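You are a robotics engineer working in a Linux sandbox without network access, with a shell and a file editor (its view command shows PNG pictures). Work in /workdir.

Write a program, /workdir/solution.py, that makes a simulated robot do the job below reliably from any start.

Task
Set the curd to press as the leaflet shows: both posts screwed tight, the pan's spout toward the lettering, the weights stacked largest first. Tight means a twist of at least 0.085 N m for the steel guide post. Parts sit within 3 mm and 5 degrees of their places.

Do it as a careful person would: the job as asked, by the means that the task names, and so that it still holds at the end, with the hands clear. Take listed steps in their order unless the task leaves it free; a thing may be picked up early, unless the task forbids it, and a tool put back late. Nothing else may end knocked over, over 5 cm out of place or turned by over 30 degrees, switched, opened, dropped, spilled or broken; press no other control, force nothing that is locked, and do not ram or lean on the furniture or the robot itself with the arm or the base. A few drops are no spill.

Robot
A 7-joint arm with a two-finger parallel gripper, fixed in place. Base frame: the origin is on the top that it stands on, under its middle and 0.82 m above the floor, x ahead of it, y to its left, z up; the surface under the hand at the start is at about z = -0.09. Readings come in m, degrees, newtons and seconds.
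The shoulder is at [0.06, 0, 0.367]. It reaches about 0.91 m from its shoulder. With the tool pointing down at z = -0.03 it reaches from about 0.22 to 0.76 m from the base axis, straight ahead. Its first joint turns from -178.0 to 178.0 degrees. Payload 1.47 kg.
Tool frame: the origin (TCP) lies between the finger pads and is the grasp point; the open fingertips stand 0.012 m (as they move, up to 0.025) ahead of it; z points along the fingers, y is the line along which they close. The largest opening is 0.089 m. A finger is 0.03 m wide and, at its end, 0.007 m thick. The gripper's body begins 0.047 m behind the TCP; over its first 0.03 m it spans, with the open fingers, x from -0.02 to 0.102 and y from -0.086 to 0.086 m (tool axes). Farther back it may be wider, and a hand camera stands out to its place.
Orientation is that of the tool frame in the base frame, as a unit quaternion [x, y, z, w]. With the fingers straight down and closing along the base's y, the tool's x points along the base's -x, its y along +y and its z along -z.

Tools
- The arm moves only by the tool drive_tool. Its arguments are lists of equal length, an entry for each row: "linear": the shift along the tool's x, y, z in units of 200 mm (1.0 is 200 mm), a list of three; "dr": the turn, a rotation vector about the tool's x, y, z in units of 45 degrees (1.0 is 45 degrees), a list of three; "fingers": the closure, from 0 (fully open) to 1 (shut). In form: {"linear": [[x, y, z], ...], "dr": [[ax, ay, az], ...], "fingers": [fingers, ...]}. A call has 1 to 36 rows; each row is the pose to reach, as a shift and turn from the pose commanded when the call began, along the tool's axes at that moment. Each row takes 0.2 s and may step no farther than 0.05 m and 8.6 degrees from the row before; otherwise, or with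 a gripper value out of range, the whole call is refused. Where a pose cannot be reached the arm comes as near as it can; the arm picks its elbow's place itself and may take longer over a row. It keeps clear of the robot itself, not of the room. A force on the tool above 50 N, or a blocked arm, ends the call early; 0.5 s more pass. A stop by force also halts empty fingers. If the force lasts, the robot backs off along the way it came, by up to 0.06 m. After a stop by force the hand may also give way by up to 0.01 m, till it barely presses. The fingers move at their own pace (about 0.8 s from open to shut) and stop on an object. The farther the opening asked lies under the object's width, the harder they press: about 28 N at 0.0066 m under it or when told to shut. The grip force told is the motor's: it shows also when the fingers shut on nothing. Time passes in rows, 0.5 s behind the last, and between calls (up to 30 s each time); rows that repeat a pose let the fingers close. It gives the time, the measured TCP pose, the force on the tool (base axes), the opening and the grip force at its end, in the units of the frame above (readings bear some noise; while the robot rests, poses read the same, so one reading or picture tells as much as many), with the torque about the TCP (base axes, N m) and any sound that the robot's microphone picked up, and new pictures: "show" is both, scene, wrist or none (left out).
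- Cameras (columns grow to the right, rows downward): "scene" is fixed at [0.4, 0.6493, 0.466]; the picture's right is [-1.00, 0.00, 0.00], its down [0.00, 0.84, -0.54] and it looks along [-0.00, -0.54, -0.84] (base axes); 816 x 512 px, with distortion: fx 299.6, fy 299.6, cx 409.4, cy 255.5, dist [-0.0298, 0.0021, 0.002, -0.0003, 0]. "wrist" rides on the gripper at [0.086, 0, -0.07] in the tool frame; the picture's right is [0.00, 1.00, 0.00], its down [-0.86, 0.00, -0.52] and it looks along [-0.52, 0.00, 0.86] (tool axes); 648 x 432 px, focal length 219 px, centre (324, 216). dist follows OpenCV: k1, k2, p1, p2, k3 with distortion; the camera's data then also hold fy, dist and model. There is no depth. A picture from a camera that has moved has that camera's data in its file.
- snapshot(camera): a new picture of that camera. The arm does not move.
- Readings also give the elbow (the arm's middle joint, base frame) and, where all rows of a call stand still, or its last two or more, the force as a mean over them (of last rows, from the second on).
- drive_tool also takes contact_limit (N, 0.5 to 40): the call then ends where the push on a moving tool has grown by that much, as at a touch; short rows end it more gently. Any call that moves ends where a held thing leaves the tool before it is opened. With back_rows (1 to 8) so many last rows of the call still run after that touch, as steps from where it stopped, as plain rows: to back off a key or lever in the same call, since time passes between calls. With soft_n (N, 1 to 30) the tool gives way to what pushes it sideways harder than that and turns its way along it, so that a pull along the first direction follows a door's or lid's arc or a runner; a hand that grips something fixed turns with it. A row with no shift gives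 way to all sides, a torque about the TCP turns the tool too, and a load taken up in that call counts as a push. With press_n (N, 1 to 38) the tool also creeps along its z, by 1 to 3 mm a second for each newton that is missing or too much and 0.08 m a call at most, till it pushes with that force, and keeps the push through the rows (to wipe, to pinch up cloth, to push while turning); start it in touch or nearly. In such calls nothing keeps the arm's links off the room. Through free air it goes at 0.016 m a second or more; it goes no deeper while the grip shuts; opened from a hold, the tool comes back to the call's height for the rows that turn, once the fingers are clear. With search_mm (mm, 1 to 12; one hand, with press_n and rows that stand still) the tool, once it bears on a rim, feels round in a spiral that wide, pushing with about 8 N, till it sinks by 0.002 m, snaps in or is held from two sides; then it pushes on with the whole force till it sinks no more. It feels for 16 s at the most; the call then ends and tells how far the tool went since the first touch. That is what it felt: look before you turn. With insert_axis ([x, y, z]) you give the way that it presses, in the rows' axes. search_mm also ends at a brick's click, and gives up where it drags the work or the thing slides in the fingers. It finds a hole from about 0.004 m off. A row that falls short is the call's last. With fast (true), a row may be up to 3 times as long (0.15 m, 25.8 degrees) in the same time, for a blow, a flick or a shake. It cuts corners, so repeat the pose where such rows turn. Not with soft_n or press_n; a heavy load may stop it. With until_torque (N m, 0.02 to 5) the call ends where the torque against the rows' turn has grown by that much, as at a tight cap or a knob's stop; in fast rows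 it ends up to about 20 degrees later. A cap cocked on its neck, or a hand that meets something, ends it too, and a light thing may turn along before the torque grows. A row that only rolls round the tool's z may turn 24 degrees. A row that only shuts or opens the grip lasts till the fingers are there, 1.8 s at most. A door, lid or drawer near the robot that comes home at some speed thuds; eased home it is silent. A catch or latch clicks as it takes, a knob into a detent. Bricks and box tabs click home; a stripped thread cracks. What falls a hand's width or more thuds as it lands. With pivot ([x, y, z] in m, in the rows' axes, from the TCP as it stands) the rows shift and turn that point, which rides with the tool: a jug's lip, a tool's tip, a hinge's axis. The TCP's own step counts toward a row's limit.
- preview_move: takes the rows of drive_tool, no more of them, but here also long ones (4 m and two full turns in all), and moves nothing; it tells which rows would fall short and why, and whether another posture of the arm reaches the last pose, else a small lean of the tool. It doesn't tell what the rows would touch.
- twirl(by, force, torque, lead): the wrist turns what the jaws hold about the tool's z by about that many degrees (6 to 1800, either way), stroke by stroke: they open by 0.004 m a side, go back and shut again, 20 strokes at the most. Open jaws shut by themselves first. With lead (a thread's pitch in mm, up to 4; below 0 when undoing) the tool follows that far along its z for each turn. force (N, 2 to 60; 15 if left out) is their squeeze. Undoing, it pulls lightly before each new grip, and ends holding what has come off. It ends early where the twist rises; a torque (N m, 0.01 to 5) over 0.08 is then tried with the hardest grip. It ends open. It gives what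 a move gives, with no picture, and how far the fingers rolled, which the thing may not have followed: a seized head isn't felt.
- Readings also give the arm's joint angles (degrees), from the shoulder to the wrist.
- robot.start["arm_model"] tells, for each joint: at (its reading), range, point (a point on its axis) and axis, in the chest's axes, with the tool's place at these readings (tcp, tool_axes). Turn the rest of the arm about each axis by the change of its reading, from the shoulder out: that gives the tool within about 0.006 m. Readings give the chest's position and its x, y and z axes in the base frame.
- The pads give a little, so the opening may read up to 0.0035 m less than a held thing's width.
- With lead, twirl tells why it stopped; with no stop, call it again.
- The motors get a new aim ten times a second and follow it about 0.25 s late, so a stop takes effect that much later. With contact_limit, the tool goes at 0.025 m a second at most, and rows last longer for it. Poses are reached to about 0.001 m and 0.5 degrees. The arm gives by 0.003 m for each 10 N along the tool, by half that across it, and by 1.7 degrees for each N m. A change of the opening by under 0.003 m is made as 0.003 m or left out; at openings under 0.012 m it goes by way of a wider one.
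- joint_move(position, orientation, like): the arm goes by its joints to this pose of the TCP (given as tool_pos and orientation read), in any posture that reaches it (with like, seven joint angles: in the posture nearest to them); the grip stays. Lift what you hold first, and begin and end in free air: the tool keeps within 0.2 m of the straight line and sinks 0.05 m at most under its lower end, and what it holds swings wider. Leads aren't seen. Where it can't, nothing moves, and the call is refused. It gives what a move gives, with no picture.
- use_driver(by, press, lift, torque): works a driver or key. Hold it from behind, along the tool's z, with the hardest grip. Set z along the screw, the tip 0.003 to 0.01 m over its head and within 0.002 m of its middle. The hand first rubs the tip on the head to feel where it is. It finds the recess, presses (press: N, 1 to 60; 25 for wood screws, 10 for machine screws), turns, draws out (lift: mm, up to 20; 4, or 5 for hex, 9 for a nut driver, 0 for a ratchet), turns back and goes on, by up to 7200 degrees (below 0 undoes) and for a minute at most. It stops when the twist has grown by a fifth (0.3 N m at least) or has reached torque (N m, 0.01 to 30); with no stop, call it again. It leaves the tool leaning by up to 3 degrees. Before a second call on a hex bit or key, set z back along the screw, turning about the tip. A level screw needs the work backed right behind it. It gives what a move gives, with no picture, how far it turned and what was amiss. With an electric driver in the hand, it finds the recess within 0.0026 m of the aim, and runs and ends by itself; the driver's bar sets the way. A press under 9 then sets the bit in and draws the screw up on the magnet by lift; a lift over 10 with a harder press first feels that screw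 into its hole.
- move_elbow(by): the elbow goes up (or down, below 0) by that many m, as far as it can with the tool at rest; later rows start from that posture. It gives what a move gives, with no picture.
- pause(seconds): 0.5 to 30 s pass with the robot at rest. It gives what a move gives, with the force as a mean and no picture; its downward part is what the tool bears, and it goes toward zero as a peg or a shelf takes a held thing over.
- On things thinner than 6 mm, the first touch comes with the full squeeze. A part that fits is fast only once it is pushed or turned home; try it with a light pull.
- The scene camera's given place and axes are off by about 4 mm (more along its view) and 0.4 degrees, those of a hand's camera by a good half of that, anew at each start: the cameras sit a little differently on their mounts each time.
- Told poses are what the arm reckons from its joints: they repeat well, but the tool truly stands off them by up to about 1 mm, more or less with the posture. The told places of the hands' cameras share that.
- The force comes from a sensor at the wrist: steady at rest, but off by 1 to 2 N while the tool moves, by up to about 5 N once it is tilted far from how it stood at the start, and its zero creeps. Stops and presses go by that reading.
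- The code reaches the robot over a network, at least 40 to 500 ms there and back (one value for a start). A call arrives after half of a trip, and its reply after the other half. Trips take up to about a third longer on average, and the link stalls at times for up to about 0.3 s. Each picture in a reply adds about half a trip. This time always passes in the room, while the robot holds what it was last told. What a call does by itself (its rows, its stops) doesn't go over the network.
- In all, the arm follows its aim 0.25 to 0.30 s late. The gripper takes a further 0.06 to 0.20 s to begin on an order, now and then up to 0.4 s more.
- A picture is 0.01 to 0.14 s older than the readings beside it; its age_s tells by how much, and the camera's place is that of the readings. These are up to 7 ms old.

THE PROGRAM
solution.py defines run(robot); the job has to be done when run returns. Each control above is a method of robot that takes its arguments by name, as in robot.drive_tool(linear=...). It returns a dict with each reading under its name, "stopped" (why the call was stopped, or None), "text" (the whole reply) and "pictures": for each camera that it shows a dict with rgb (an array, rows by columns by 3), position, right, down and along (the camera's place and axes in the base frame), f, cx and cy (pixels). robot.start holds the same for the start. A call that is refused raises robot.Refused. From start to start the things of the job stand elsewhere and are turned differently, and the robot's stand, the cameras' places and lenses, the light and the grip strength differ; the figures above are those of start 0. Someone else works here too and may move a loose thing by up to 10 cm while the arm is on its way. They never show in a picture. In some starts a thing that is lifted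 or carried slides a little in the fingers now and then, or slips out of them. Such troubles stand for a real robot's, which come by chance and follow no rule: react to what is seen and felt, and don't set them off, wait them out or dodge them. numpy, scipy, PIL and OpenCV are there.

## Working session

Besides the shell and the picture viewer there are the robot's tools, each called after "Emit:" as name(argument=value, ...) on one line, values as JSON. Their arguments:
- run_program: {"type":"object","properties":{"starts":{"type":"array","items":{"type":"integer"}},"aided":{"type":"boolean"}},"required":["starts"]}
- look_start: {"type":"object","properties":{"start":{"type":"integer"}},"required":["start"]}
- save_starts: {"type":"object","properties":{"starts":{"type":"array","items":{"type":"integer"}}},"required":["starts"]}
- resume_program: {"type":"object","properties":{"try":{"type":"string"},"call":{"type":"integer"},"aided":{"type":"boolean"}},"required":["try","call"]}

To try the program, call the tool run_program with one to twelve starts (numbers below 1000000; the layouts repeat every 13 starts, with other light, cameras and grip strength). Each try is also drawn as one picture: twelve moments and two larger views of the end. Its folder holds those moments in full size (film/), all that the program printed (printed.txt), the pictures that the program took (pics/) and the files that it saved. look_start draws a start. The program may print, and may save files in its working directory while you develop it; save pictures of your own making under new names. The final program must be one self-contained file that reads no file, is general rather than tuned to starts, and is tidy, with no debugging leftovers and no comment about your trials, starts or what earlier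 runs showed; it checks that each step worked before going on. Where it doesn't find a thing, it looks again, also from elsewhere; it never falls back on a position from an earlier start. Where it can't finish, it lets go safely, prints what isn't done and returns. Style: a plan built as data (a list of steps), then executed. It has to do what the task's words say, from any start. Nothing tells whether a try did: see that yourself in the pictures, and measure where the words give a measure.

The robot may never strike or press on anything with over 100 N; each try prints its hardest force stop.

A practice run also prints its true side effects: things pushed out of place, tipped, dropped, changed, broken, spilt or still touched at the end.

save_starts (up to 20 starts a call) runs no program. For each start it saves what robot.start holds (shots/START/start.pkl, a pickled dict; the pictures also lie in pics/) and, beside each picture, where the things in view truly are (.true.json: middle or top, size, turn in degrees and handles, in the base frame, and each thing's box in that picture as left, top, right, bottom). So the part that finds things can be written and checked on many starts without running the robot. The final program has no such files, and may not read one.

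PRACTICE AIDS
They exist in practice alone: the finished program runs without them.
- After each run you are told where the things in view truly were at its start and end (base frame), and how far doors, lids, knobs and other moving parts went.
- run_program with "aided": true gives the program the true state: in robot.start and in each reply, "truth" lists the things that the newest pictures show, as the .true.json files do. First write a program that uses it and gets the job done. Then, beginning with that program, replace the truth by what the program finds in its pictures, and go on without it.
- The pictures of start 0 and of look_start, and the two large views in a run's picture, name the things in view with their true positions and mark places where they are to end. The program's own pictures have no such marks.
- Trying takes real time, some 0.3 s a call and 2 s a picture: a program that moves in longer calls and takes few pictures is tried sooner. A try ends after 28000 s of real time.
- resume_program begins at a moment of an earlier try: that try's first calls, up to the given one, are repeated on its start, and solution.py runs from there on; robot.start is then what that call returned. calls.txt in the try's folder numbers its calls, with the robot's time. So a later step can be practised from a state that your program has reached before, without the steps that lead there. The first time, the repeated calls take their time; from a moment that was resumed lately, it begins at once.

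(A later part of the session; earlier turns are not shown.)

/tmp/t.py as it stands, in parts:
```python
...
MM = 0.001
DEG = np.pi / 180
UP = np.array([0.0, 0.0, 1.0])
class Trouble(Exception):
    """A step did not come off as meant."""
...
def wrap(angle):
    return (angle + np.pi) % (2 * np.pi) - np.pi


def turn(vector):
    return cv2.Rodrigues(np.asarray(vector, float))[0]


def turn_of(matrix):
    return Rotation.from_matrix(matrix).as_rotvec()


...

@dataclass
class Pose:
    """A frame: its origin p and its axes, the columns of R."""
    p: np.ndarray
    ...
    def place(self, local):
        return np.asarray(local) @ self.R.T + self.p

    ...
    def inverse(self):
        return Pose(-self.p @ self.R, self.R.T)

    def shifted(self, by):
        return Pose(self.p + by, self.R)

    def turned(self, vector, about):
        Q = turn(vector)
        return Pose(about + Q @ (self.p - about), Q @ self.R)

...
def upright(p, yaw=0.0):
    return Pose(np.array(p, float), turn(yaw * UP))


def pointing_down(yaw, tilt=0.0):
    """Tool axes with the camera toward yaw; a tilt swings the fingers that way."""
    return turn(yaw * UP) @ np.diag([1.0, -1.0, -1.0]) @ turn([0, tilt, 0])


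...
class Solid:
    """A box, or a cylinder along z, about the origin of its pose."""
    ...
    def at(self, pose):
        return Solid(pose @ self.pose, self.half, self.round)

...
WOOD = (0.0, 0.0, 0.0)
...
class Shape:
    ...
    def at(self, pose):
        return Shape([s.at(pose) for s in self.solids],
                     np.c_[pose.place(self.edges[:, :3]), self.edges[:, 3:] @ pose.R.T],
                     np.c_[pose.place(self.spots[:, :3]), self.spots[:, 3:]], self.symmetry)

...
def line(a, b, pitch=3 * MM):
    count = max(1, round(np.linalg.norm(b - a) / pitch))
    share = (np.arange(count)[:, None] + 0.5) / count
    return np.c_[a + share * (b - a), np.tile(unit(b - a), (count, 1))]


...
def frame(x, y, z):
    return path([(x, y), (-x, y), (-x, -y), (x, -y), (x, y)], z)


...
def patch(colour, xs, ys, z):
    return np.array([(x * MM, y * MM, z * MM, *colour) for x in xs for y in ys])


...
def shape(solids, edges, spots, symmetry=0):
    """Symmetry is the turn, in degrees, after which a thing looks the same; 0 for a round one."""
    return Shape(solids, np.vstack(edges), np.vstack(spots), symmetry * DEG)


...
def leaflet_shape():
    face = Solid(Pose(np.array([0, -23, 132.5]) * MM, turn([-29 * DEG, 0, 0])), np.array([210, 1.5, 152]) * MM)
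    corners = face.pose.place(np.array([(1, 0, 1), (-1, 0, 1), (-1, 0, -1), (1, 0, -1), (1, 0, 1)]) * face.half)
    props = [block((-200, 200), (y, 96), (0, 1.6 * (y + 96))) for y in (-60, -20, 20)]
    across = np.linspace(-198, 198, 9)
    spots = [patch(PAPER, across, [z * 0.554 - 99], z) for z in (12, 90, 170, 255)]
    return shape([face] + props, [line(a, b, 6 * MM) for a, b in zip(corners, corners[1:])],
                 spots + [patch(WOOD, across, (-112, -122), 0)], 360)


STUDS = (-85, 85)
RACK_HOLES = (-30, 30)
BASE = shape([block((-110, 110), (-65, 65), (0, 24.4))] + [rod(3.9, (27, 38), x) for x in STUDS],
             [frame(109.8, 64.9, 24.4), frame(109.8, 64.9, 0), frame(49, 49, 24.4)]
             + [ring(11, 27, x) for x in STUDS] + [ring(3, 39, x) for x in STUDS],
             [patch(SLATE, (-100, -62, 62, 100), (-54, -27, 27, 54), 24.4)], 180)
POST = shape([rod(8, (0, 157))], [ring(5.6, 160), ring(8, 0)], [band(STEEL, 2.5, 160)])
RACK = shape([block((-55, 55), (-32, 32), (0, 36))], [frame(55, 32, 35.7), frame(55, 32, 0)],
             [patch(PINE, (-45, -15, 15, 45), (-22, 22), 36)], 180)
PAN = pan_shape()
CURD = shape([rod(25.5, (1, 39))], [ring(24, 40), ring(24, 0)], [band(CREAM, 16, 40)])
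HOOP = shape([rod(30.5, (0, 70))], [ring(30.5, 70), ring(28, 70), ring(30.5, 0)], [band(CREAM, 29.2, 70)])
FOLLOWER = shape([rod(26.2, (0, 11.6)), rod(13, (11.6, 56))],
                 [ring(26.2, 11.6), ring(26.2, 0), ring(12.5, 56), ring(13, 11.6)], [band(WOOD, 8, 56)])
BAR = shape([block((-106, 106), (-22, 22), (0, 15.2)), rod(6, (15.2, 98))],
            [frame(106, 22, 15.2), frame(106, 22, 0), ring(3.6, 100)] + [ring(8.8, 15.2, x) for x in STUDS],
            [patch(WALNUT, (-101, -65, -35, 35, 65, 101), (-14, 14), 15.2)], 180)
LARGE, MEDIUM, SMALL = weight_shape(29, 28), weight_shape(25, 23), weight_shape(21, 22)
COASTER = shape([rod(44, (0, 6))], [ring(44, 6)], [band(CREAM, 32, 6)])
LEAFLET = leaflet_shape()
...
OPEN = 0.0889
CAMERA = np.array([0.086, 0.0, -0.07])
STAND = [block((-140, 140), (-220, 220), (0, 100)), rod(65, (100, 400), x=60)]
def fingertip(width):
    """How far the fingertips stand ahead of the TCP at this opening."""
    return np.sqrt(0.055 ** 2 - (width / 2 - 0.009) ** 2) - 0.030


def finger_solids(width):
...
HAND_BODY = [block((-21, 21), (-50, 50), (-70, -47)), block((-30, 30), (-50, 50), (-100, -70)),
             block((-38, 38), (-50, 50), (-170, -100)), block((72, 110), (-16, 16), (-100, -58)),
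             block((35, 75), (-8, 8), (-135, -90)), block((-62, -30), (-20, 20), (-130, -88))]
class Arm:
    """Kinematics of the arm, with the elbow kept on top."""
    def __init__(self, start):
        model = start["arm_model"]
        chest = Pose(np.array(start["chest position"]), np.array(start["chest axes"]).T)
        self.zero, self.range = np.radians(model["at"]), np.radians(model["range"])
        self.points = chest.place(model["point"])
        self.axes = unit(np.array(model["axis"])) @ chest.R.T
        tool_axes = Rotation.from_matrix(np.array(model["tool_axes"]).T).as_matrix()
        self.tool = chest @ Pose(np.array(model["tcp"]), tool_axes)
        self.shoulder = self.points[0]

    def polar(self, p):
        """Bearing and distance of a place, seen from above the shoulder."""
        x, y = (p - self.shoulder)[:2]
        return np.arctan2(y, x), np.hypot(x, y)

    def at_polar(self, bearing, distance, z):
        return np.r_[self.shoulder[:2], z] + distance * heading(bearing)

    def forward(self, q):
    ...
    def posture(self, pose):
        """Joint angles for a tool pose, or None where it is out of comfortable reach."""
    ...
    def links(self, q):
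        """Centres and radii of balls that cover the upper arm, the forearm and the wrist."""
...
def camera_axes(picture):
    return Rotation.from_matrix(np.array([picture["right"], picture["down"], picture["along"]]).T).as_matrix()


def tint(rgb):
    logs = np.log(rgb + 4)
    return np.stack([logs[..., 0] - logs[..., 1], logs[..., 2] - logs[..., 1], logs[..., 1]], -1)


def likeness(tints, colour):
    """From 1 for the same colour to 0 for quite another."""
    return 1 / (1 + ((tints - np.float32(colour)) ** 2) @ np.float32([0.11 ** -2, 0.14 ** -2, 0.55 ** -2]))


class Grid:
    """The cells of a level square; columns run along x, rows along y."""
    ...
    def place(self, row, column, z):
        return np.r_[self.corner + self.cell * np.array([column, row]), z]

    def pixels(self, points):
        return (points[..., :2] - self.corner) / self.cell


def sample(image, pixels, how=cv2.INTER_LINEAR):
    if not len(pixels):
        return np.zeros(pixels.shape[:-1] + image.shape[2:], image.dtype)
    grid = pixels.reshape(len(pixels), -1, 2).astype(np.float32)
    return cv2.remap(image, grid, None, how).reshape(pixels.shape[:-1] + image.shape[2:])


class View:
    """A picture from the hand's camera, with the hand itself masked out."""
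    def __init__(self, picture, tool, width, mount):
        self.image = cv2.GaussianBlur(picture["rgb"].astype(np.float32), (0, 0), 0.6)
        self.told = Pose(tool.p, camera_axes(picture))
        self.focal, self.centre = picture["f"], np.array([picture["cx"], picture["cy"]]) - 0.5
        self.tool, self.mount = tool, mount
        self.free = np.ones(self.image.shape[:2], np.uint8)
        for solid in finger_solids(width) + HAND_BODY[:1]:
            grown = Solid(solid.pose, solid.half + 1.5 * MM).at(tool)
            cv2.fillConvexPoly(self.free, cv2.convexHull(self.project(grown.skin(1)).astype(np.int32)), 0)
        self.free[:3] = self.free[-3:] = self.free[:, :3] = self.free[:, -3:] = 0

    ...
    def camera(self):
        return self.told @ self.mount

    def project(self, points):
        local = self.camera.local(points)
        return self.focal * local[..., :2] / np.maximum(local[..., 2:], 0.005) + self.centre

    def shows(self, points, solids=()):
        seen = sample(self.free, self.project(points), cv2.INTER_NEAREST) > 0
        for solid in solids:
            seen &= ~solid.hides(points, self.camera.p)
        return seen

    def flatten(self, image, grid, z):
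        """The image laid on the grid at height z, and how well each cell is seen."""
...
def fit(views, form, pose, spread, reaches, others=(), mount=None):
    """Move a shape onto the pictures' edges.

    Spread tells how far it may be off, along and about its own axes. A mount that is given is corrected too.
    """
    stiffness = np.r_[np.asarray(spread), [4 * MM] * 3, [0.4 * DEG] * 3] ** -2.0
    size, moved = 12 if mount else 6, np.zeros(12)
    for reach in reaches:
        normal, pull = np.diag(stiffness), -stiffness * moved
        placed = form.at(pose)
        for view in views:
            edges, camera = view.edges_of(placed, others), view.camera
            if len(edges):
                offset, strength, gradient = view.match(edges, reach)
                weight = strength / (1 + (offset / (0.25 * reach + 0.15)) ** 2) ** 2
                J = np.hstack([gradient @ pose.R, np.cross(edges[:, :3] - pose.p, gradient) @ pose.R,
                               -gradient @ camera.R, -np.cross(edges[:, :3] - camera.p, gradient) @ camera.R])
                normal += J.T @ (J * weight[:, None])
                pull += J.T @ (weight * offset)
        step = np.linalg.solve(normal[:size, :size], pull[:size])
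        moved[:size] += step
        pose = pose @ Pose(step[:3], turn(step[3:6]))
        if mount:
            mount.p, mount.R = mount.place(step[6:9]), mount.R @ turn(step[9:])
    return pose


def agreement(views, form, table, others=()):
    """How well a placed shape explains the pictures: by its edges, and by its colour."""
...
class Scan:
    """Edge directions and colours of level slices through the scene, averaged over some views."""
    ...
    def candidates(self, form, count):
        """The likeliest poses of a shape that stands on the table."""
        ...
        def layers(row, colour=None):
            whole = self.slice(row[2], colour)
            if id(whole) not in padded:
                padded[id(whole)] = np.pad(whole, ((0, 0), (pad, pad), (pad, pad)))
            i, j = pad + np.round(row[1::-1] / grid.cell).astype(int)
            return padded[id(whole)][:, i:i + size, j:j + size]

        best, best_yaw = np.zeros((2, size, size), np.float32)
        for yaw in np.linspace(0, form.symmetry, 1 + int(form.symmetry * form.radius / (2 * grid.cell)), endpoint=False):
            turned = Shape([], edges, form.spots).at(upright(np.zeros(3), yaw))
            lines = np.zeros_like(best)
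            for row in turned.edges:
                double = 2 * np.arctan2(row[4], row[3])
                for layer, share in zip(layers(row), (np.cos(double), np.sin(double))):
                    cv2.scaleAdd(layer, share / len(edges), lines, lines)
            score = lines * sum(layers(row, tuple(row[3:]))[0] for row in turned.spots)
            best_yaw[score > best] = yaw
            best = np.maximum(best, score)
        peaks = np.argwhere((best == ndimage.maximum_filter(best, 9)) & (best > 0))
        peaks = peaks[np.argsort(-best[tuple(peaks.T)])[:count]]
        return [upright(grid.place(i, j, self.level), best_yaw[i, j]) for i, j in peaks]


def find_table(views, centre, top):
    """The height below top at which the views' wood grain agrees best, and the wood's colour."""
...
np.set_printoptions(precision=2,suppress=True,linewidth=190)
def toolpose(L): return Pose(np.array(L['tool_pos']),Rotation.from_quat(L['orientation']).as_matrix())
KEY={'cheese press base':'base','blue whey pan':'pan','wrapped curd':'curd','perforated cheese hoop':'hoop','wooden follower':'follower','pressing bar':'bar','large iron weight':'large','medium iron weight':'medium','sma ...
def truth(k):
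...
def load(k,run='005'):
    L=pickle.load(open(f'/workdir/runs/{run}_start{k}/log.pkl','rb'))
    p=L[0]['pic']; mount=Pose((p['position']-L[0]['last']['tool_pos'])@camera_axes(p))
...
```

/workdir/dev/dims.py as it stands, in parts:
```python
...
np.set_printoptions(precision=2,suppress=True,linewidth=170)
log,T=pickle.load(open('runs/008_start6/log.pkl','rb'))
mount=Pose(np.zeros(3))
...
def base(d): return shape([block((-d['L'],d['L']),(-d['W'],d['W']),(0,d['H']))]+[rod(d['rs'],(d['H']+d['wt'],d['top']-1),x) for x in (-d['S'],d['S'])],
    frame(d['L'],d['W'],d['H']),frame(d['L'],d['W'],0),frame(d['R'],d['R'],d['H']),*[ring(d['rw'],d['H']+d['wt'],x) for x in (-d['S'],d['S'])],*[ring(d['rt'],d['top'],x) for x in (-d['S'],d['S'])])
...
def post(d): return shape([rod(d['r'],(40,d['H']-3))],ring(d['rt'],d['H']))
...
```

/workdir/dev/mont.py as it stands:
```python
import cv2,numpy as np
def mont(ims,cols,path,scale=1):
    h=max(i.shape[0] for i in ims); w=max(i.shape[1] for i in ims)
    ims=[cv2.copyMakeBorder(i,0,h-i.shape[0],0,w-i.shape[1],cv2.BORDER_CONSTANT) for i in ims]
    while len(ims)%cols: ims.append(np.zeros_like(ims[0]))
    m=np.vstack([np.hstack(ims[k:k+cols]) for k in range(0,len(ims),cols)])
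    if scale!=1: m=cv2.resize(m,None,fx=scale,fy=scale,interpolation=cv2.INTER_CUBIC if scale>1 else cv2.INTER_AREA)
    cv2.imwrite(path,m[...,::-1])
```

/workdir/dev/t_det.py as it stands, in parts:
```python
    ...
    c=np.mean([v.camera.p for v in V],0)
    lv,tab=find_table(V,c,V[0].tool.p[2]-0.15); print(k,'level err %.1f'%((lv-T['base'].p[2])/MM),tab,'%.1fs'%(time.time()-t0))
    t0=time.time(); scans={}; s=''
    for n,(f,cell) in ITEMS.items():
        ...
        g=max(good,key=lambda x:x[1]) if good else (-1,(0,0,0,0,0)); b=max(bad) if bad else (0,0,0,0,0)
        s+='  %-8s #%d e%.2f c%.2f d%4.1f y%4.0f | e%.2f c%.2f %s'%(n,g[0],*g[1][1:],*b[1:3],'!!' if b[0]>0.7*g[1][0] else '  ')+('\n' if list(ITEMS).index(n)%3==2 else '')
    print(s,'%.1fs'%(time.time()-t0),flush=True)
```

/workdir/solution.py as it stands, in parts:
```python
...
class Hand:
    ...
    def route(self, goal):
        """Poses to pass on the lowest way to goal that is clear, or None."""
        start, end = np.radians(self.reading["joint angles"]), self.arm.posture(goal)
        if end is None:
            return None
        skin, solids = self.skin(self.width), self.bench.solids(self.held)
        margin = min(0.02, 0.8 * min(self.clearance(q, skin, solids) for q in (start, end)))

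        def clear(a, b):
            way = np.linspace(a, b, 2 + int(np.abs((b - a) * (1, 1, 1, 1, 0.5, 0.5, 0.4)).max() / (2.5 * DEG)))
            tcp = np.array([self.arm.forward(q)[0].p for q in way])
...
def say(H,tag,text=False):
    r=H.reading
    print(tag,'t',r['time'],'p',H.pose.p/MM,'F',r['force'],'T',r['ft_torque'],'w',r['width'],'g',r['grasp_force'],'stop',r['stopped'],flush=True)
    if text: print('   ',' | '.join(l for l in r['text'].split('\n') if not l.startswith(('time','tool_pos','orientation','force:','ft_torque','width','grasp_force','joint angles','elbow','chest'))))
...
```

View /workdir/pics/a.png

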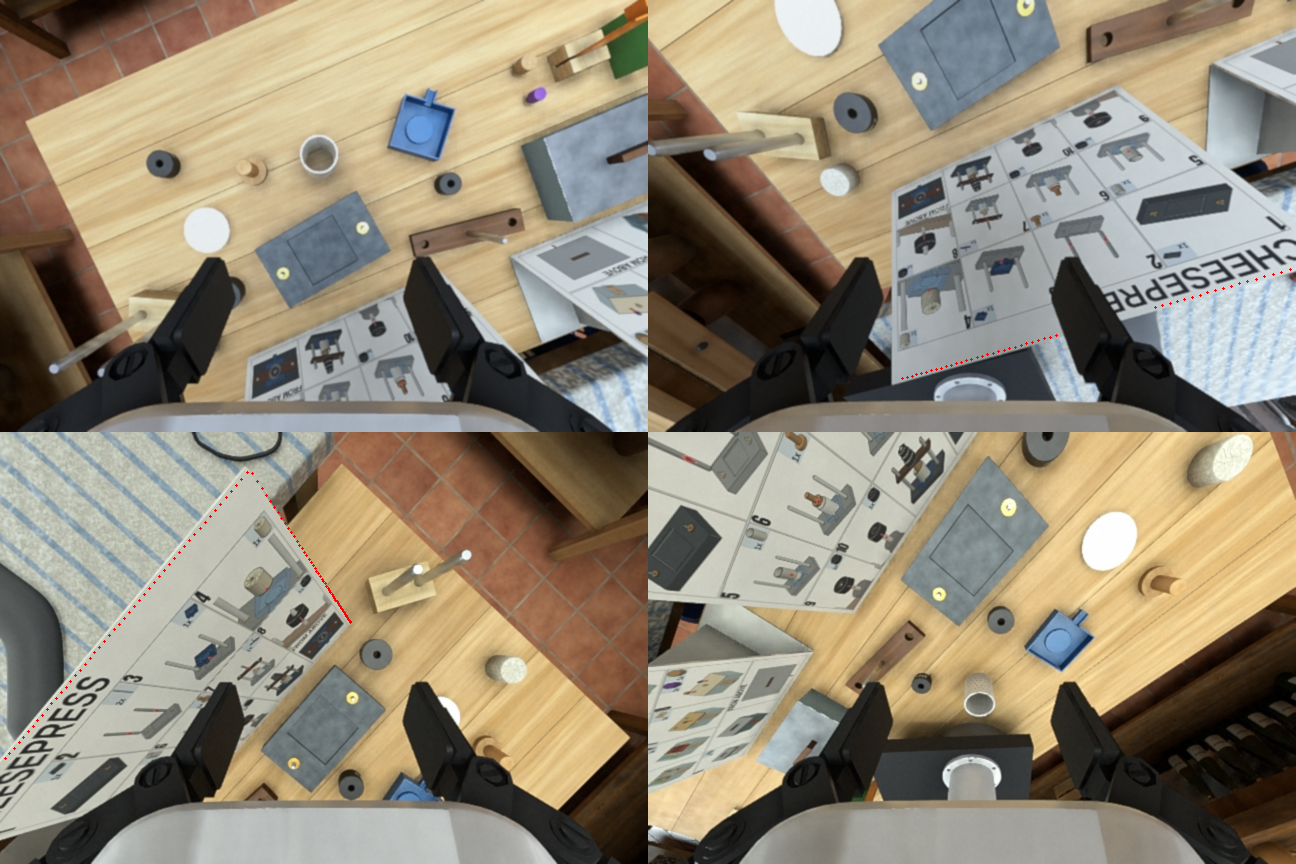

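```bash
cd /workdir && python3 - <<'E'
s=open('src/20_shapes.py').read()
a=s.index('SLATE ='); b=s.index('\n\n@dataclass')
s=s[:a]+'''SLATE = (-0.23, 0.36, -0.39)
BLUE = (-0.5, 0.61, -0.23)
CREAM = (-0.15, 0.28, 0.22)
WALNUT = (0.1, 0.08, -0.53)
IRON = (-0.16, 0.31, -0.62)
STEEL = (-0.17, 0.34, 0.15)
PINE = (-0.05, 0.05, 0.08)
PAPER = (-0.14, 0.27, -0.04)
'''+s[b:]
s=s.replace("np.array([(1, 0, 1), (-1, 0, 1), (-1, 0, -1), (1, 0, -1), (1, 0, 1)]) * face.half","np.array([(1, -1, 1), (-1, -1, 1), (-1, -1, -1), (1, -1, -1), (1, -1, 1)]) * face.half")
s=s.replace("np.array([0, -23, 132.5])","np.array([0, -21.5, 132])")
open('src/20_shapes.py','w').write(s)
s=open('dev/t_det.py').read()
s=s.replace("    t0=time.time(); scans","    lv=fit(V,BASE,Pose(np.r_[T['base'].p[:2],lv],T['base'].R),[.01,.01,.01,1e-4,1e-4,.1],(8,5,4,3,3,2,2),mount=V[0].mount).p[2]\n    t0=time.time(); scans")
a=s.index("        s+='  %-8s"); b=s.index("    print(s,")
s=s[:a]+"        if n=='leaflet': s+=' L'+str([(round(float(r[1]),2),round(float(r[2]),2),round(r[3])) for r in res])\n        elif n in T and (b[0]>0.62*g[1][0] or g[0]>0 or g[1][1]<0.6): s+='\\n  %-8s #%d e%.2f c%.2f d%4.1f y%4.0f | e%.2f c%.2f d%.0f'%(n,g[0],*g[1][1:],*b[1:4])\n"+s[b:]
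s=s.replace("; print(k,'level err %.1f'%((lv-T['base'].p[2])/MM),tab,'%.1fs'%(time.time()-t0))","").replace("print(s,'%.1fs'%(time.time()-t0)","print(k,s")
open('dev/t_det.py','w').write(s)
E
cat src/[1-4]0_*.py dev/data.py dev/t_det.py > /tmp/t.py && python3 /tmp/t.py 0 1 2 3 4 5 6 7 8 9 10 11
```

```text
0  L[(0.75, 0.9, 1), (0.15, 0.59, 201), (0.18, 0.52, 291), (0.2, 0.49, 268), (0.77, 0.8, 529)]
  small    #0 e0.85 c0.84 d 1.5 y  29 | e0.53 c0.89 d655
1  L[(0.78, 0.86, 2), (0.26, 0.73, 274), (0.81, 0.82, 560), (0.16, 0.5, 316), (0.14, 0.52, 287)]
2  L[(0.47, 0.76, 10), (0.38, 0.75, 543), (0.14, 0.51, 262), (0.34, 0.58, 463), (0.22, 0.49, 324)]
  curd     #0 e0.58 c0.95 d 4.3 y -50 | e0.24 c0.75 d470
  medium   #0 e0.87 c0.65 d 0.8 y  -7 | e0.52 c0.76 d152
  small    #0 e0.83 c0.68 d 0.2 y   3 | e0.54 c0.70 d633
3  L[(0.24, 0.85, 54), (0.29, 0.87, 25), (0.28, 0.76, 155), (0.2, 0.74, 258), (0.23, 0.74, 348)]
  follower #0 e0.57 c0.89 d 0.4 y -88 | e0.36 c0.67 d166
  small    #0 e0.75 c0.80 d 1.0 y 106 | e0.57 c0.89 d534
4  L[(0.44, 0.83, 7), (0.33, 0.83, 75), (0.35, 0.78, 142), (0.12, 0.58, 325), (0.13, 0.49, 237)]
  follower #0 e0.49 c0.91 d 1.4 y  80 | e0.38 c0.65 d233
  small    #0 e0.83 c0.79 d 2.1 y -39 | e0.56 c0.86 d522
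5  L[(0.76, 0.78, 2), (0.61, 0.61, 109), (0.32, 0.62, 95), (0.42, 0.57, 147), (0.16, 0.74, 267)]
6  L[(0.39, 0.81, 28), (0.45, 0.74, 111), (0.27, 0.74, 244), (0.65, 0.87, 556), (0.31, 0.71, 342)]
  medium   #0 e0.82 c0.84 d 0.3 y -34 | e0.49 c0.88 d267
7  L[(0.49, 0.78, 12), (0.76, 0.84, 552), (0.18, 0.72, 339), (0.1, 0.56, 175), (0.12, 0.56, 194)]
  medium   #0 e0.71 c0.78 d 0.8 y  50 | e0.43 c0.90 d158
8  L[(0.86, 0.83, 2), (0.11, 0.66, 95), (0.13, 0.61, 187), (0.2, 0.72, 282), (0.12, 0.46, 297)]
  medium   #0 e0.88 c0.88 d 2.6 y-111 | e0.51 c0.95 d200
  small    #0 e0.83 c0.91 d 2.7 y  57 | e0.58 c0.93 d566
9  L[(0.47, 0.84, 8), (0.2, 0.54, 306), (0.24, 0.48, 413), (0.11, 0.54, 375), (0.25, 0.48, 396)]
  medium   #0 e0.62 c0.71 d 1.1 y-125 | e0.45 c0.87 d192
10  L[(0.73, 0.81, -1), (0.26, 0.77, -1), (0.15, 0.51, -1), (0.09, 0.45, -1), (0.47, 0.59, -1)]
  medium   #0 e0.85 c0.81 d 0.3 y-117 | e0.54 c0.88 d151
  small    #0 e0.84 c0.84 d 1.4 y  43 | e0.56 c0.86 d638
11  L[(0.61, 0.82, -1), (0.36, 0.75, -1), (0.29, 0.52, -1), (0.85, 0.77, -1), (0.26, 0.49, -1)]
  small    #0 e0.81 c0.87 d 2.6 y  37 | e0.52 c0.89 d601
```

```bash
cd /workdir && python3 - <<'E'
s=open('src/20_shapes.py').read()
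a=s.index('    across = np.linspace'); b=s.index('\n\nSTUDS')
s=s[:a]+'''    spots = [patch(PAPER, (-202, 202), [0.554 * z - 99], z) for z in range(10, 260, 30)]
    spots += [patch(WOOD, (-222, 222), [0.554 * z - 99], z) for z in range(0, 70, 10)]
    spots += [patch(PAPER, (-120, -40, 40, 120), [0.554 * z - 99], z) for z in (10, 130, 250)]
    return shape([face] + props, [line(a, b, 6 * MM) for a, b in zip(corners, corners[1:])],
                 spots + [patch(WOOD, range(-200, 201, 50), [-110], 0)], 360)
'''+s[b:]
open('src/20_shapes.py','w').write(s)
s=open('src/40_vision.py').read()
s=s.replace("score = lines * sum(layers(row, tuple(row[3:]))[0] for row in turned.spots)","score = lines * sum(layers(row, tuple(row[3:]))[0] for row in turned.spots) ** 2")
open('src/40_vision.py','w').write(s)
E
cat > dev/t_leaf.py <<'E'
ims=[]
for k in map(int,sys.argv[1:]):
    V,T=load(k); V=V[2:]
    lv,tab=find_table(V,np.mean([v.camera.p for v in V],0),V[0].tool.p[2]-0.15)
    lv=fit(V,BASE,Pose(np.r_[T['base'].p[:2],lv],T['base'].R),[.01,.01,.01,1e-4,1e-4,.1],(8,5,4,3,3,2,2),mount=V[0].mount).p[2]
    L=T.get('leaflet',T['base']); t0=time.time()
    S=Scan(V,Grid(T['base'].p,0.75,5*MM),lv,tab); s=''
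    for P in S.candidates(LEAFLET,5):
        Q=fit(V,LEAFLET,P,[.02,.02,.001,1e-4,1e-4,.1],(10,8,6,4,3,2,2)); e,c=agreement(V,LEAFLET.at(Q),tab); d=L.inverse()@P; d2=L.inverse()@Q
        s+=' | %.2f %.2f %.0f,%.0f,%.0f>%.0f,%.0f,%.0f'%(e,c,*d.p[:2]/MM,d.yaw/DEG,*d2.p[:2]/MM,d2.yaw/DEG)
    print(k,s,'%.1f'%(time.time()-t0),flush=True)
E
cat src/[1-4]0_*.py dev/data.py dev/t_leaf.py > /tmp/t.py && python3 /tmp/t.py 0 1 2 3 4 5 6 7 8 9 10 11
```

```text
0  | 0.77 0.86 -1,2,1>-1,1,0 | 0.37 0.68 -114,-2,1>-112,-1,1 | 0.34 0.56 -219,-27,1>-217,-24,2 | 0.13 0.55 -128,-91,11>-127,-91,11 | 0.13 0.58 -5,-69,16>-6,-68,16 1.3
1  | 0.77 0.83 0,3,-0>-1,2,-0 | 0.45 0.65 -110,3,-0>-109,5,-1 | 0.36 0.63 -155,8,-3>-153,7,-2 | 0.43 0.63 117,2,-0>114,2,-1 | 0.34 0.63 -223,7,-3>-223,7,-3 1.3
2  | 0.45 0.67 6,-1,2>4,1,1 | 0.33 0.57 -100,-1,2>-103,0,1 | 0.28 0.58 -185,-1,2>-186,1,1 | 0.24 0.55 16,-54,2>14,-55,1 | 0.26 0.58 -86,-37,-1>-85,-35,-0 1.3
3  | 0.59 0.86 4,-0,-0>1,1,-0 | 0.31 0.68 64,-2,-0>64,1,0 | 0.27 0.63 -146,5,-0>-146,6,0 | 0.37 0.63 -226,8,-0>-226,7,-0 | 0.31 0.64 129,0,-3>129,2,-2 1.3
4  | 0.71 0.79 -4,2,-0>-0,1,-0 | 0.23 0.66 53,2,2>51,4,2 | 0.40 0.65 -104,2,-0>-104,2,-1 | 0.26 0.58 -221,-4,2>-218,-3,2 | 0.72 0.71 -458,6,7>-458,5,8 1.3
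5  | 0.82 0.83 -1,3,2>0,1,0 | 0.41 0.63 -79,3,-1>-75,3,-0 | 0.39 0.53 211,-4,-3>211,-4,-2 | 0.79 0.77 -518,66,-1>-515,64,0 | 0.10 0.58 -65,-167,-1>-64,-166,-1 1.2
6  | 0.75 0.81 -1,6,0>1,5,0 | 0.44 0.64 -118,-5,3>-114,-5,3 | 0.42 0.60 -76,2,0>-75,2,0 | 0.29 0.59 -175,-12,5>-175,-11,5 | 0.29 0.60 -288,9,-10>-289,8,-10 1.2
7  | 0.80 0.83 -1,5,0>-1,2,-0 | 0.35 0.63 -114,3,0>-113,3,0 | 0.25 0.59 -79,4,0>-78,4,-0 | 0.21 0.65 -167,6,0>-167,6,0 | 0.33 0.57 127,0,0>126,-0,-1 1.2
8  | 0.87 0.80 1,-0,-2>-1,1,-0 | 0.46 0.65 76,-1,1>76,1,-0 | 0.41 0.65 -114,2,1>-112,2,-0 | 0.29 0.65 -174,3,1>-175,3,0 | 0.11 0.62 -205,-76,6>-206,-76,6 1.2
9  | 0.80 0.83 -1,4,-1>0,2,0 | 0.34 0.62 -100,4,-1>-102,3,-1 | 0.24 0.59 -170,4,-1>-169,3,-0 | 0.18 0.54 -153,-262,-167>-153,-262,-167 | 0.32 0.53 -206,-364,-1>-203,-360,-0 1.2
10  | 0.53 0.78 30,283,0>30,284,-1 | 0.41 0.66 -104,281,0>-106,282,0 | 0.23 0.67 -103,239,-2>-101,238,-3 | 0.36 0.61 -210,279,0>-213,281,1 | 0.19 0.55 -63,-36,-176>-62,-36,-177 1.3
11  | 0.78 0.83 93,203,-20>94,202,-20 | 0.37 0.67 -23,246,-20>-22,246,-20 | 0.33 0.60 -132,286,-23>-131,287,-22 | 0.09 0.61 -257,195,-3>-256,196,-3 | 0.84 0.75 -416,443,-23>-415,439,-22 1.2
```

```bash
cd /workdir
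cat > /tmp/a.py <<'E'
def faces(V,P,tag):
    out=[]
    xs,zs=np.meshgrid(np.arange(-110,110,0.5),np.arange(28,-4,-0.5))
    for side in (-1,1):
        n=side*P.R[:,1]; mid=P.place([0,side*0.065,0.012]); pts=P.place(np.stack([-side*xs,np.full_like(xs,side*65),zs],-1)*MM)
        q=[( (v.camera.p-mid)@n/np.linalg.norm(v.camera.p-mid)**2*219*MM*v.shows(pts.reshape(-1,3)[::37]).mean(),i) for i,v in enumerate(V)]
        for s,i in sorted(q)[::-1][:2]:
            im=np.clip(sample(V[i].image,V[i].project(pts))*1.5,0,255).astype(np.uint8); cv2.putText(im,f'{tag} {side} v{i} {s:.2f}',(0,12),0,0.4,(255,0,0)); out.append(im)
    return out
ims=[]
log,_=pickle.load(open('runs/008_start6/log.pkl','rb')); p=log[0]['pic']; mount=Pose((p['position']-log[0]['last']['tool_pos'])@camera_axes(p))
V=[View(l['pic'],toolpose(l['last']),l['last']['width'],mount) for l in log]
P=fit([v for v,l in zip(V,log) if 'base' in l['tag']],BASE,truth(6)['base'],[.01,.01,.01,1e-4,1e-4,.1],(10,8,5,4,3,3,2,2),mount=mount); ims+=faces(V,P,'c6')
for k in (0,3,6,8):
    V,T=load(k); P=fit(V,BASE,T['base'],[.01,.01,.01,1e-4,1e-4,.1],(5,4,3,3,2,2),mount=V[0].mount); ims+=faces(V,P,k)
mont(ims,2,'pics/a.png')
E
cat src/[1-4]0_*.py dev/data.py /tmp/a.py > /tmp/t.py && python3 /tmp/t.py
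```

```text
(no output)
```

View /workdir/pics/a.png

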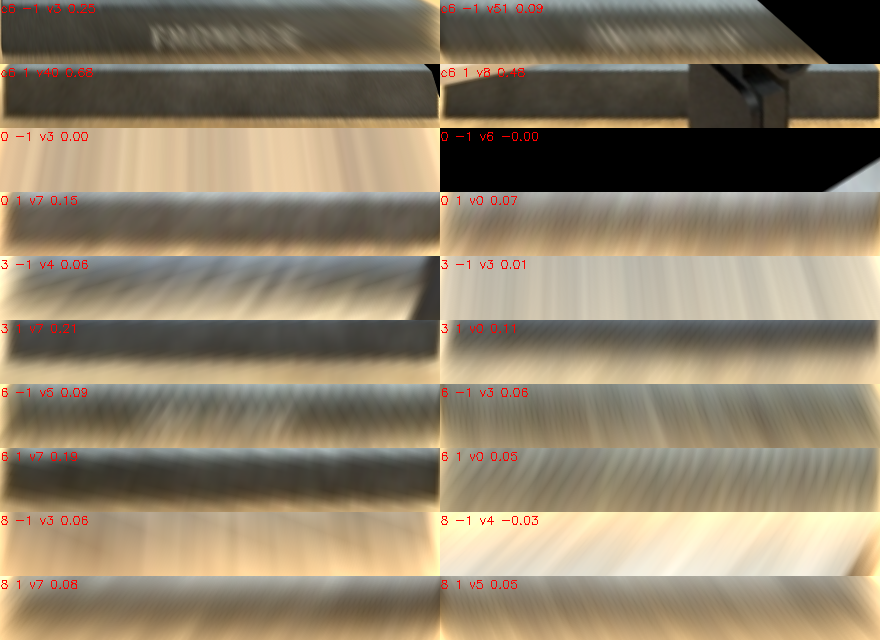

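```bash
cd /workdir && python3 - <<'E'
s=open('src/40_vision.py').read()
s=s.replace("weight = strength / (1 +","weight = 0.2 * strength / (1 +")
s=s.replace('''            grown = Solid(solid.pose, solid.half + 1.5 * MM).at(tool)
            cv2.fillConvexPoly(self.free, cv2.convexHull(self.project(grown.skin(1)).astype(np.int32)), 0)
''','''            self.paint(self.free, solid.at(tool), 1.5 * MM, 0)
''')
s=s.replace('''    def shows(self''','''    def paint(self, mask, solid, margin, value):
        outline = self.project(Solid(solid.pose, solid.half + margin, solid.round).skin(0.03))
        cv2.fillConvexPoly(mask, cv2.convexHull(outline.astype(np.int32)), value)

    def shows(self''')
s+='''

class Relief:
    """Whatever else stands about: the low space through which no view sees the table or a known thing."""

    def __init__(self, views, grid, level, table, known):
        self.grid, self.level, self.step = grid, level, 0.01
        masks = []
        for view in views:
            bare = (likeness(tint(view.image) - table, WOOD) > 0.4).astype(np.uint8)
            for solid in known:
                view.paint(bare, solid, 5 * MM, 1)
            masks.append(cv2.morphologyEx(bare, cv2.MORPH_CLOSE, np.ones((5, 5))))
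        filled = np.zeros((18, grid.size, grid.size), bool)
        for k in range(13):
            flats = [view.flatten(mask, grid, level + k * self.step) for view, mask in zip(views, masks)]
            filled[k] = sum(flat * seen for flat, seen in flats) == 0
            filled[k] &= filled[k - 1] if k else ndimage.binary_opening(filled[0])
        inside, outside = (ndimage.distance_transform_edt(part, (self.step, grid.cell, grid.cell))
                           for part in (filled, ~filled))
        self.distances = outside - inside

    def distance(self, points):
        points = np.atleast_2d(points)
        layers = (points[:, 2] - self.level) / self.step
        near = ndimage.map_coordinates(self.distances, [layers, *self.grid.pixels(points).T[::-1]], order=1, mode="nearest")
        return near + self.step * np.maximum(layers - len(self.distances), 0)


def lettering(view, base, side):
    """How much the middle of a long side of the base is marked, compared with its ends; None if it is not in view."""
    x, z = np.meshgrid(np.arange(-90, 90.0), np.arange(6, 14.0))
    points = base.place(np.stack([x, np.full_like(x, 65 * side), z], -1) * MM)
    seen = view.shows(points.reshape(-1, 3), [s.at(base) for s in BASE.solids]).reshape(x.shape).all(0)
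    middle, ends = seen & (np.abs(x[0]) < 36), seen & (np.abs(x[0]) > 46)
    if middle.sum() < 50 or ends.sum() < 40:
        return None
    shade = tint(sample(view.image, view.project(points)))[..., 2].mean(0)
    ripple = np.abs(shade - ndimage.gaussian_filter1d(shade, 4))
    return shade[middle].mean() - np.median(shade[ends]) + 4 * (np.median(ripple[middle]) - np.median(ripple[ends]))
'''
open('src/40_vision.py','w').write(s)
E
cat > src/50_bench.py <<'E'


# ---------------------------------------------------------------- the things and where they are

def spread(level, up, lean, yaw):
    """How far a standing thing may be off, in millimetres and degrees."""
    return np.r_[np.array([level, level, up]) * MM, np.array([lean, lean, yaw]) * DEG]


@dataclass
class Grip:
    """How a part is taken. Lengths in millimetres, in the part's frame."""
    width: float
    height: float
    half: float
    opening: float = 0.0
    lowest: float = 3.0
    places: tuple = tuple((0, 0, yaw, 0.0) for yaw in range(0, 360, 15))

    @property
    def approach(self):
        return min(OPEN, (self.width + 21) * MM)

    def grasps(self, tilt):
        """Tool poses in the part's frame at this tilt, each with its cost."""
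        ahead = min(self.half, (self.height - self.lowest - 15 * abs(np.sin(tilt))) / np.cos(tilt))
        for x, y, yaw, cost in self.places if ahead > 0 else ():
            R = pointing_down(yaw * DEG, tilt)
            back = fingertip(self.width * MM) - ahead * MM
            yield Pose(np.array([x, y, self.height]) * MM - back * R[:, 2], R), cost


def pan_walls():
    """Places on the pan's walls, clear of its corners and its spout."""
    return tuple((*(turn(wall * DEG * UP) @ (along, 46.6, 0))[:2], wall + flip, abs(along) / 60)
                 for wall in (0, 90, 180, 270) for flip in (0, 180)
                 for along in ((-27, 27) if wall == 180 else (-26, -13, 0, 13, 26)))


@dataclass(eq=False)
class Thing:
    """Its pose is None till it is found. Its seat is its pose on the base, once it is set."""
    name: str
    shape: Shape
    grip: Grip = None
    cell: float = 2 * MM
    leeway: np.ndarray = field(default_factory=lambda: spread(10, 0.7, 0.1, 5))
    pose: Pose = None
    seat: Pose = None

    @property
    def form(self):
        return self.shape.at(self.pose)


def make_things():
    across_bar = tuple((0, 0, yaw, abs(np.cos(yaw * DEG))) for yaw in range(0, 360, 15))
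    things = [Thing("base", BASE, cell=3 * MM), Thing("rack", RACK, cell=3 * MM), Thing("curd stand", COASTER),
              Thing("first post", POST, Grip(16, 134, 17), leeway=spread(3, 1, 0.5, 1)),
              Thing("second post", POST, Grip(16, 134, 17), leeway=spread(3, 1, 0.5, 1)),
              Thing("pan", PAN, Grip(2.7, 15, 7, lowest=6.5, places=pan_walls()), cell=3 * MM),
              Thing("curd", CURD, Grip(51, 26, 14, opening=45, lowest=9), leeway=spread(10, 2, 4, 1)),
              Thing("hoop", HOOP, Grip(61, 57, 13)),
              Thing("follower", FOLLOWER, Grip(26, 43, 13)),
              Thing("bar", BAR, Grip(12, 80, 15, places=across_bar), cell=3 * MM),
              Thing("large weight", LARGE, Grip(58, 24, 4.5)),
              Thing("medium weight", MEDIUM, Grip(50, 15, 8)),
              Thing("small weight", SMALL, Grip(42, 14, 8))]
    things += [Thing(name, LEAFLET, cell=5 * MM) for name in ("leaflet", "other leaflet")]
    return {thing.name: thing for thing in things}


class Bench:
    """What is known of the table and the things on it."""

    def __init__(self, start):
        picture = start["pictures"]["wrist"]
        self.mount = Pose((np.array(picture["position"]) - start["tool_pos"]) @ camera_axes(picture))
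        self.level, self.table, self.relief = start["tool_pos"][2] - 0.24, None, None
        self.things = make_things()
        self.base = self.things["base"]

    def solids(self, *but):
        return [s.at(t.pose) for t in self.things.values() if t.pose and t not in but for s in t.shape.solids]

    def obstacles(self, *but):
        """The clutter first, which is only roughly known, then the table and the things."""
        table = Solid(Pose((self.level - 1) * UP), np.array([3.0, 3.0, 1.0]))
        return [self.relief or table, table] + self.solids(*but)

    def merit(self, thing, pose, views):
        """From 0 to 1: how well the views bear out that the thing is at pose."""
        edges, colour = agreement(views, thing.shape.at(pose), self.table, self.solids(thing))
        return edges * np.sqrt(colour)

    def taken(self, thing, pose):
        """Whether another thing is known to be there."""
        ours = [s.at(pose) for s in thing.shape.solids]
        return any(a.distance(b.pose.p) < 0 or b.distance(a.pose.p) < 0 for a in ours[:1] for b in self.solids(thing))

    def search(self, things, views, centre, half, least):
        """Look for things on the table about centre, the best supported first. Returns those not found."""
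        scans, found = {}, []
        for thing in things:
            if thing.cell not in scans:
                scans[thing.cell] = Scan(views, Grid(centre, half, thing.cell), self.level, self.table)
            known = [thing.pose] if thing.pose else []
            for pose in known + scans[thing.cell].candidates(thing.shape, 25 if thing.shape is LEAFLET else 4):
                pose = fit(views, thing.shape, pose, thing.leeway, (8, 6, 4, 3, 2, 2))
                if not self.taken(thing, pose) or pose.p[2] > self.level + 5 * MM:
                    found.append((self.merit(thing, pose, views), thing, pose))
        missing = list(things)
        for merit, thing, pose in sorted(found, key=lambda entry: -entry[0]):
            if thing in missing and merit > least and (len(things) == 1 or not self.taken(thing, pose)):
                thing.pose = pose
                missing.remove(thing)
        return missing

    def press(self):
        """The base with all that is set on it, as one shape."""
        return sum((t.shape.at(t.seat) for t in self.things.values() if t.seat), BASE)

    def follow_press(self, view, hidden_by):
        """The base's pose as this view has it, or None. The parts on it follow."""
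        shape = self.press()
        pose = fit([view], shape, self.base.pose, spread(3, 0.7, 0.1, 1), (6, 4, 3, 2, 2), hidden_by)
        if agreement([view], shape.at(pose), self.table, hidden_by)[0] < 0.4:
            return None
        self.move_base(upright(np.r_[pose.p[:2], self.level], pose.yaw))
        return pose

    def move_base(self, pose):
        self.base.pose = pose
        for thing in self.things.values():
            if thing.seat:
                thing.pose = pose @ thing.seat
E
cat > src/60_hand.py <<'E'


# ---------------------------------------------------------------- moving

class Hand:
    """Moves the tool clear of what the bench is known to hold, and takes pictures."""

    def __init__(self, robot, bench):
        self.robot, self.bench, self.arm = robot, bench, Arm(robot.start)
        self.reading = robot.start
        self.aim = self.pose
        self.asked = OPEN
        self.held, self.hold = None, None

    @property
    def pose(self):
        return Pose(np.array(self.reading["tool_pos"]), Rotation.from_quat(self.reading["orientation"]).as_matrix())

    @property
    def width(self):
        return self.reading["width"]

    def call(self, control, aim=None, **arguments):
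        """Run a control of the robot. Tells whether the tool stands at aim afterwards."""
        try:
            self.reading = getattr(self.robot, control)(**arguments)
        except self.robot.Refused as refusal:
            raise Trouble(f"{control} was refused: {refusal}") from None
        miss = (aim or self.pose).inverse() @ self.pose
        arrived = not self.reading["stopped"] and np.linalg.norm(miss.p) < 4 * MM \
            and np.linalg.norm(turn_of(miss.R)) < 2 * DEG
        self.aim = aim if aim and arrived else self.pose
        return arrived

    def rows(self, poses, **options):
        steps = [self.aim.inverse() @ pose for pose in poses]
        return self.call("drive_tool", poses[-1], linear=[(s.p / 0.2).tolist() for s in steps],
                         dr=[(turn_of(s.R) / (45 * DEG)).tolist() for s in steps],
                         fingers=[float(np.clip(1 - self.asked / OPEN, 0, 1))] * len(steps), show="none", **options)

    def slide(self, goal, step=15 * MM, **options):
        """A straight move. Tells whether it got there."""
        shift, twist = goal.p - self.aim.p, turn_of(goal.R @ self.aim.R.T)
        count = int(min(35, max(np.linalg.norm(shift) / step, np.linalg.norm(twist) / (4 * DEG))) + 1)
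        shares = (np.arange(count) + 1) / count
        return self.rows([Pose(self.aim.p + k * shift, turn(k * twist) @ self.aim.R) for k in shares], **options)

    def rise(self, by, **options):
        return self.slide(self.aim.shifted(by * UP), **options)

    def jaws(self, width):
        self.asked = float(np.clip(width, 0, OPEN))
        self.rows([self.aim] * 3)

    def look(self):
        picture = self.robot.snapshot(camera="wrist")["pictures"]["wrist"]
        return View(picture, self.pose, self.width, self.bench.mount)

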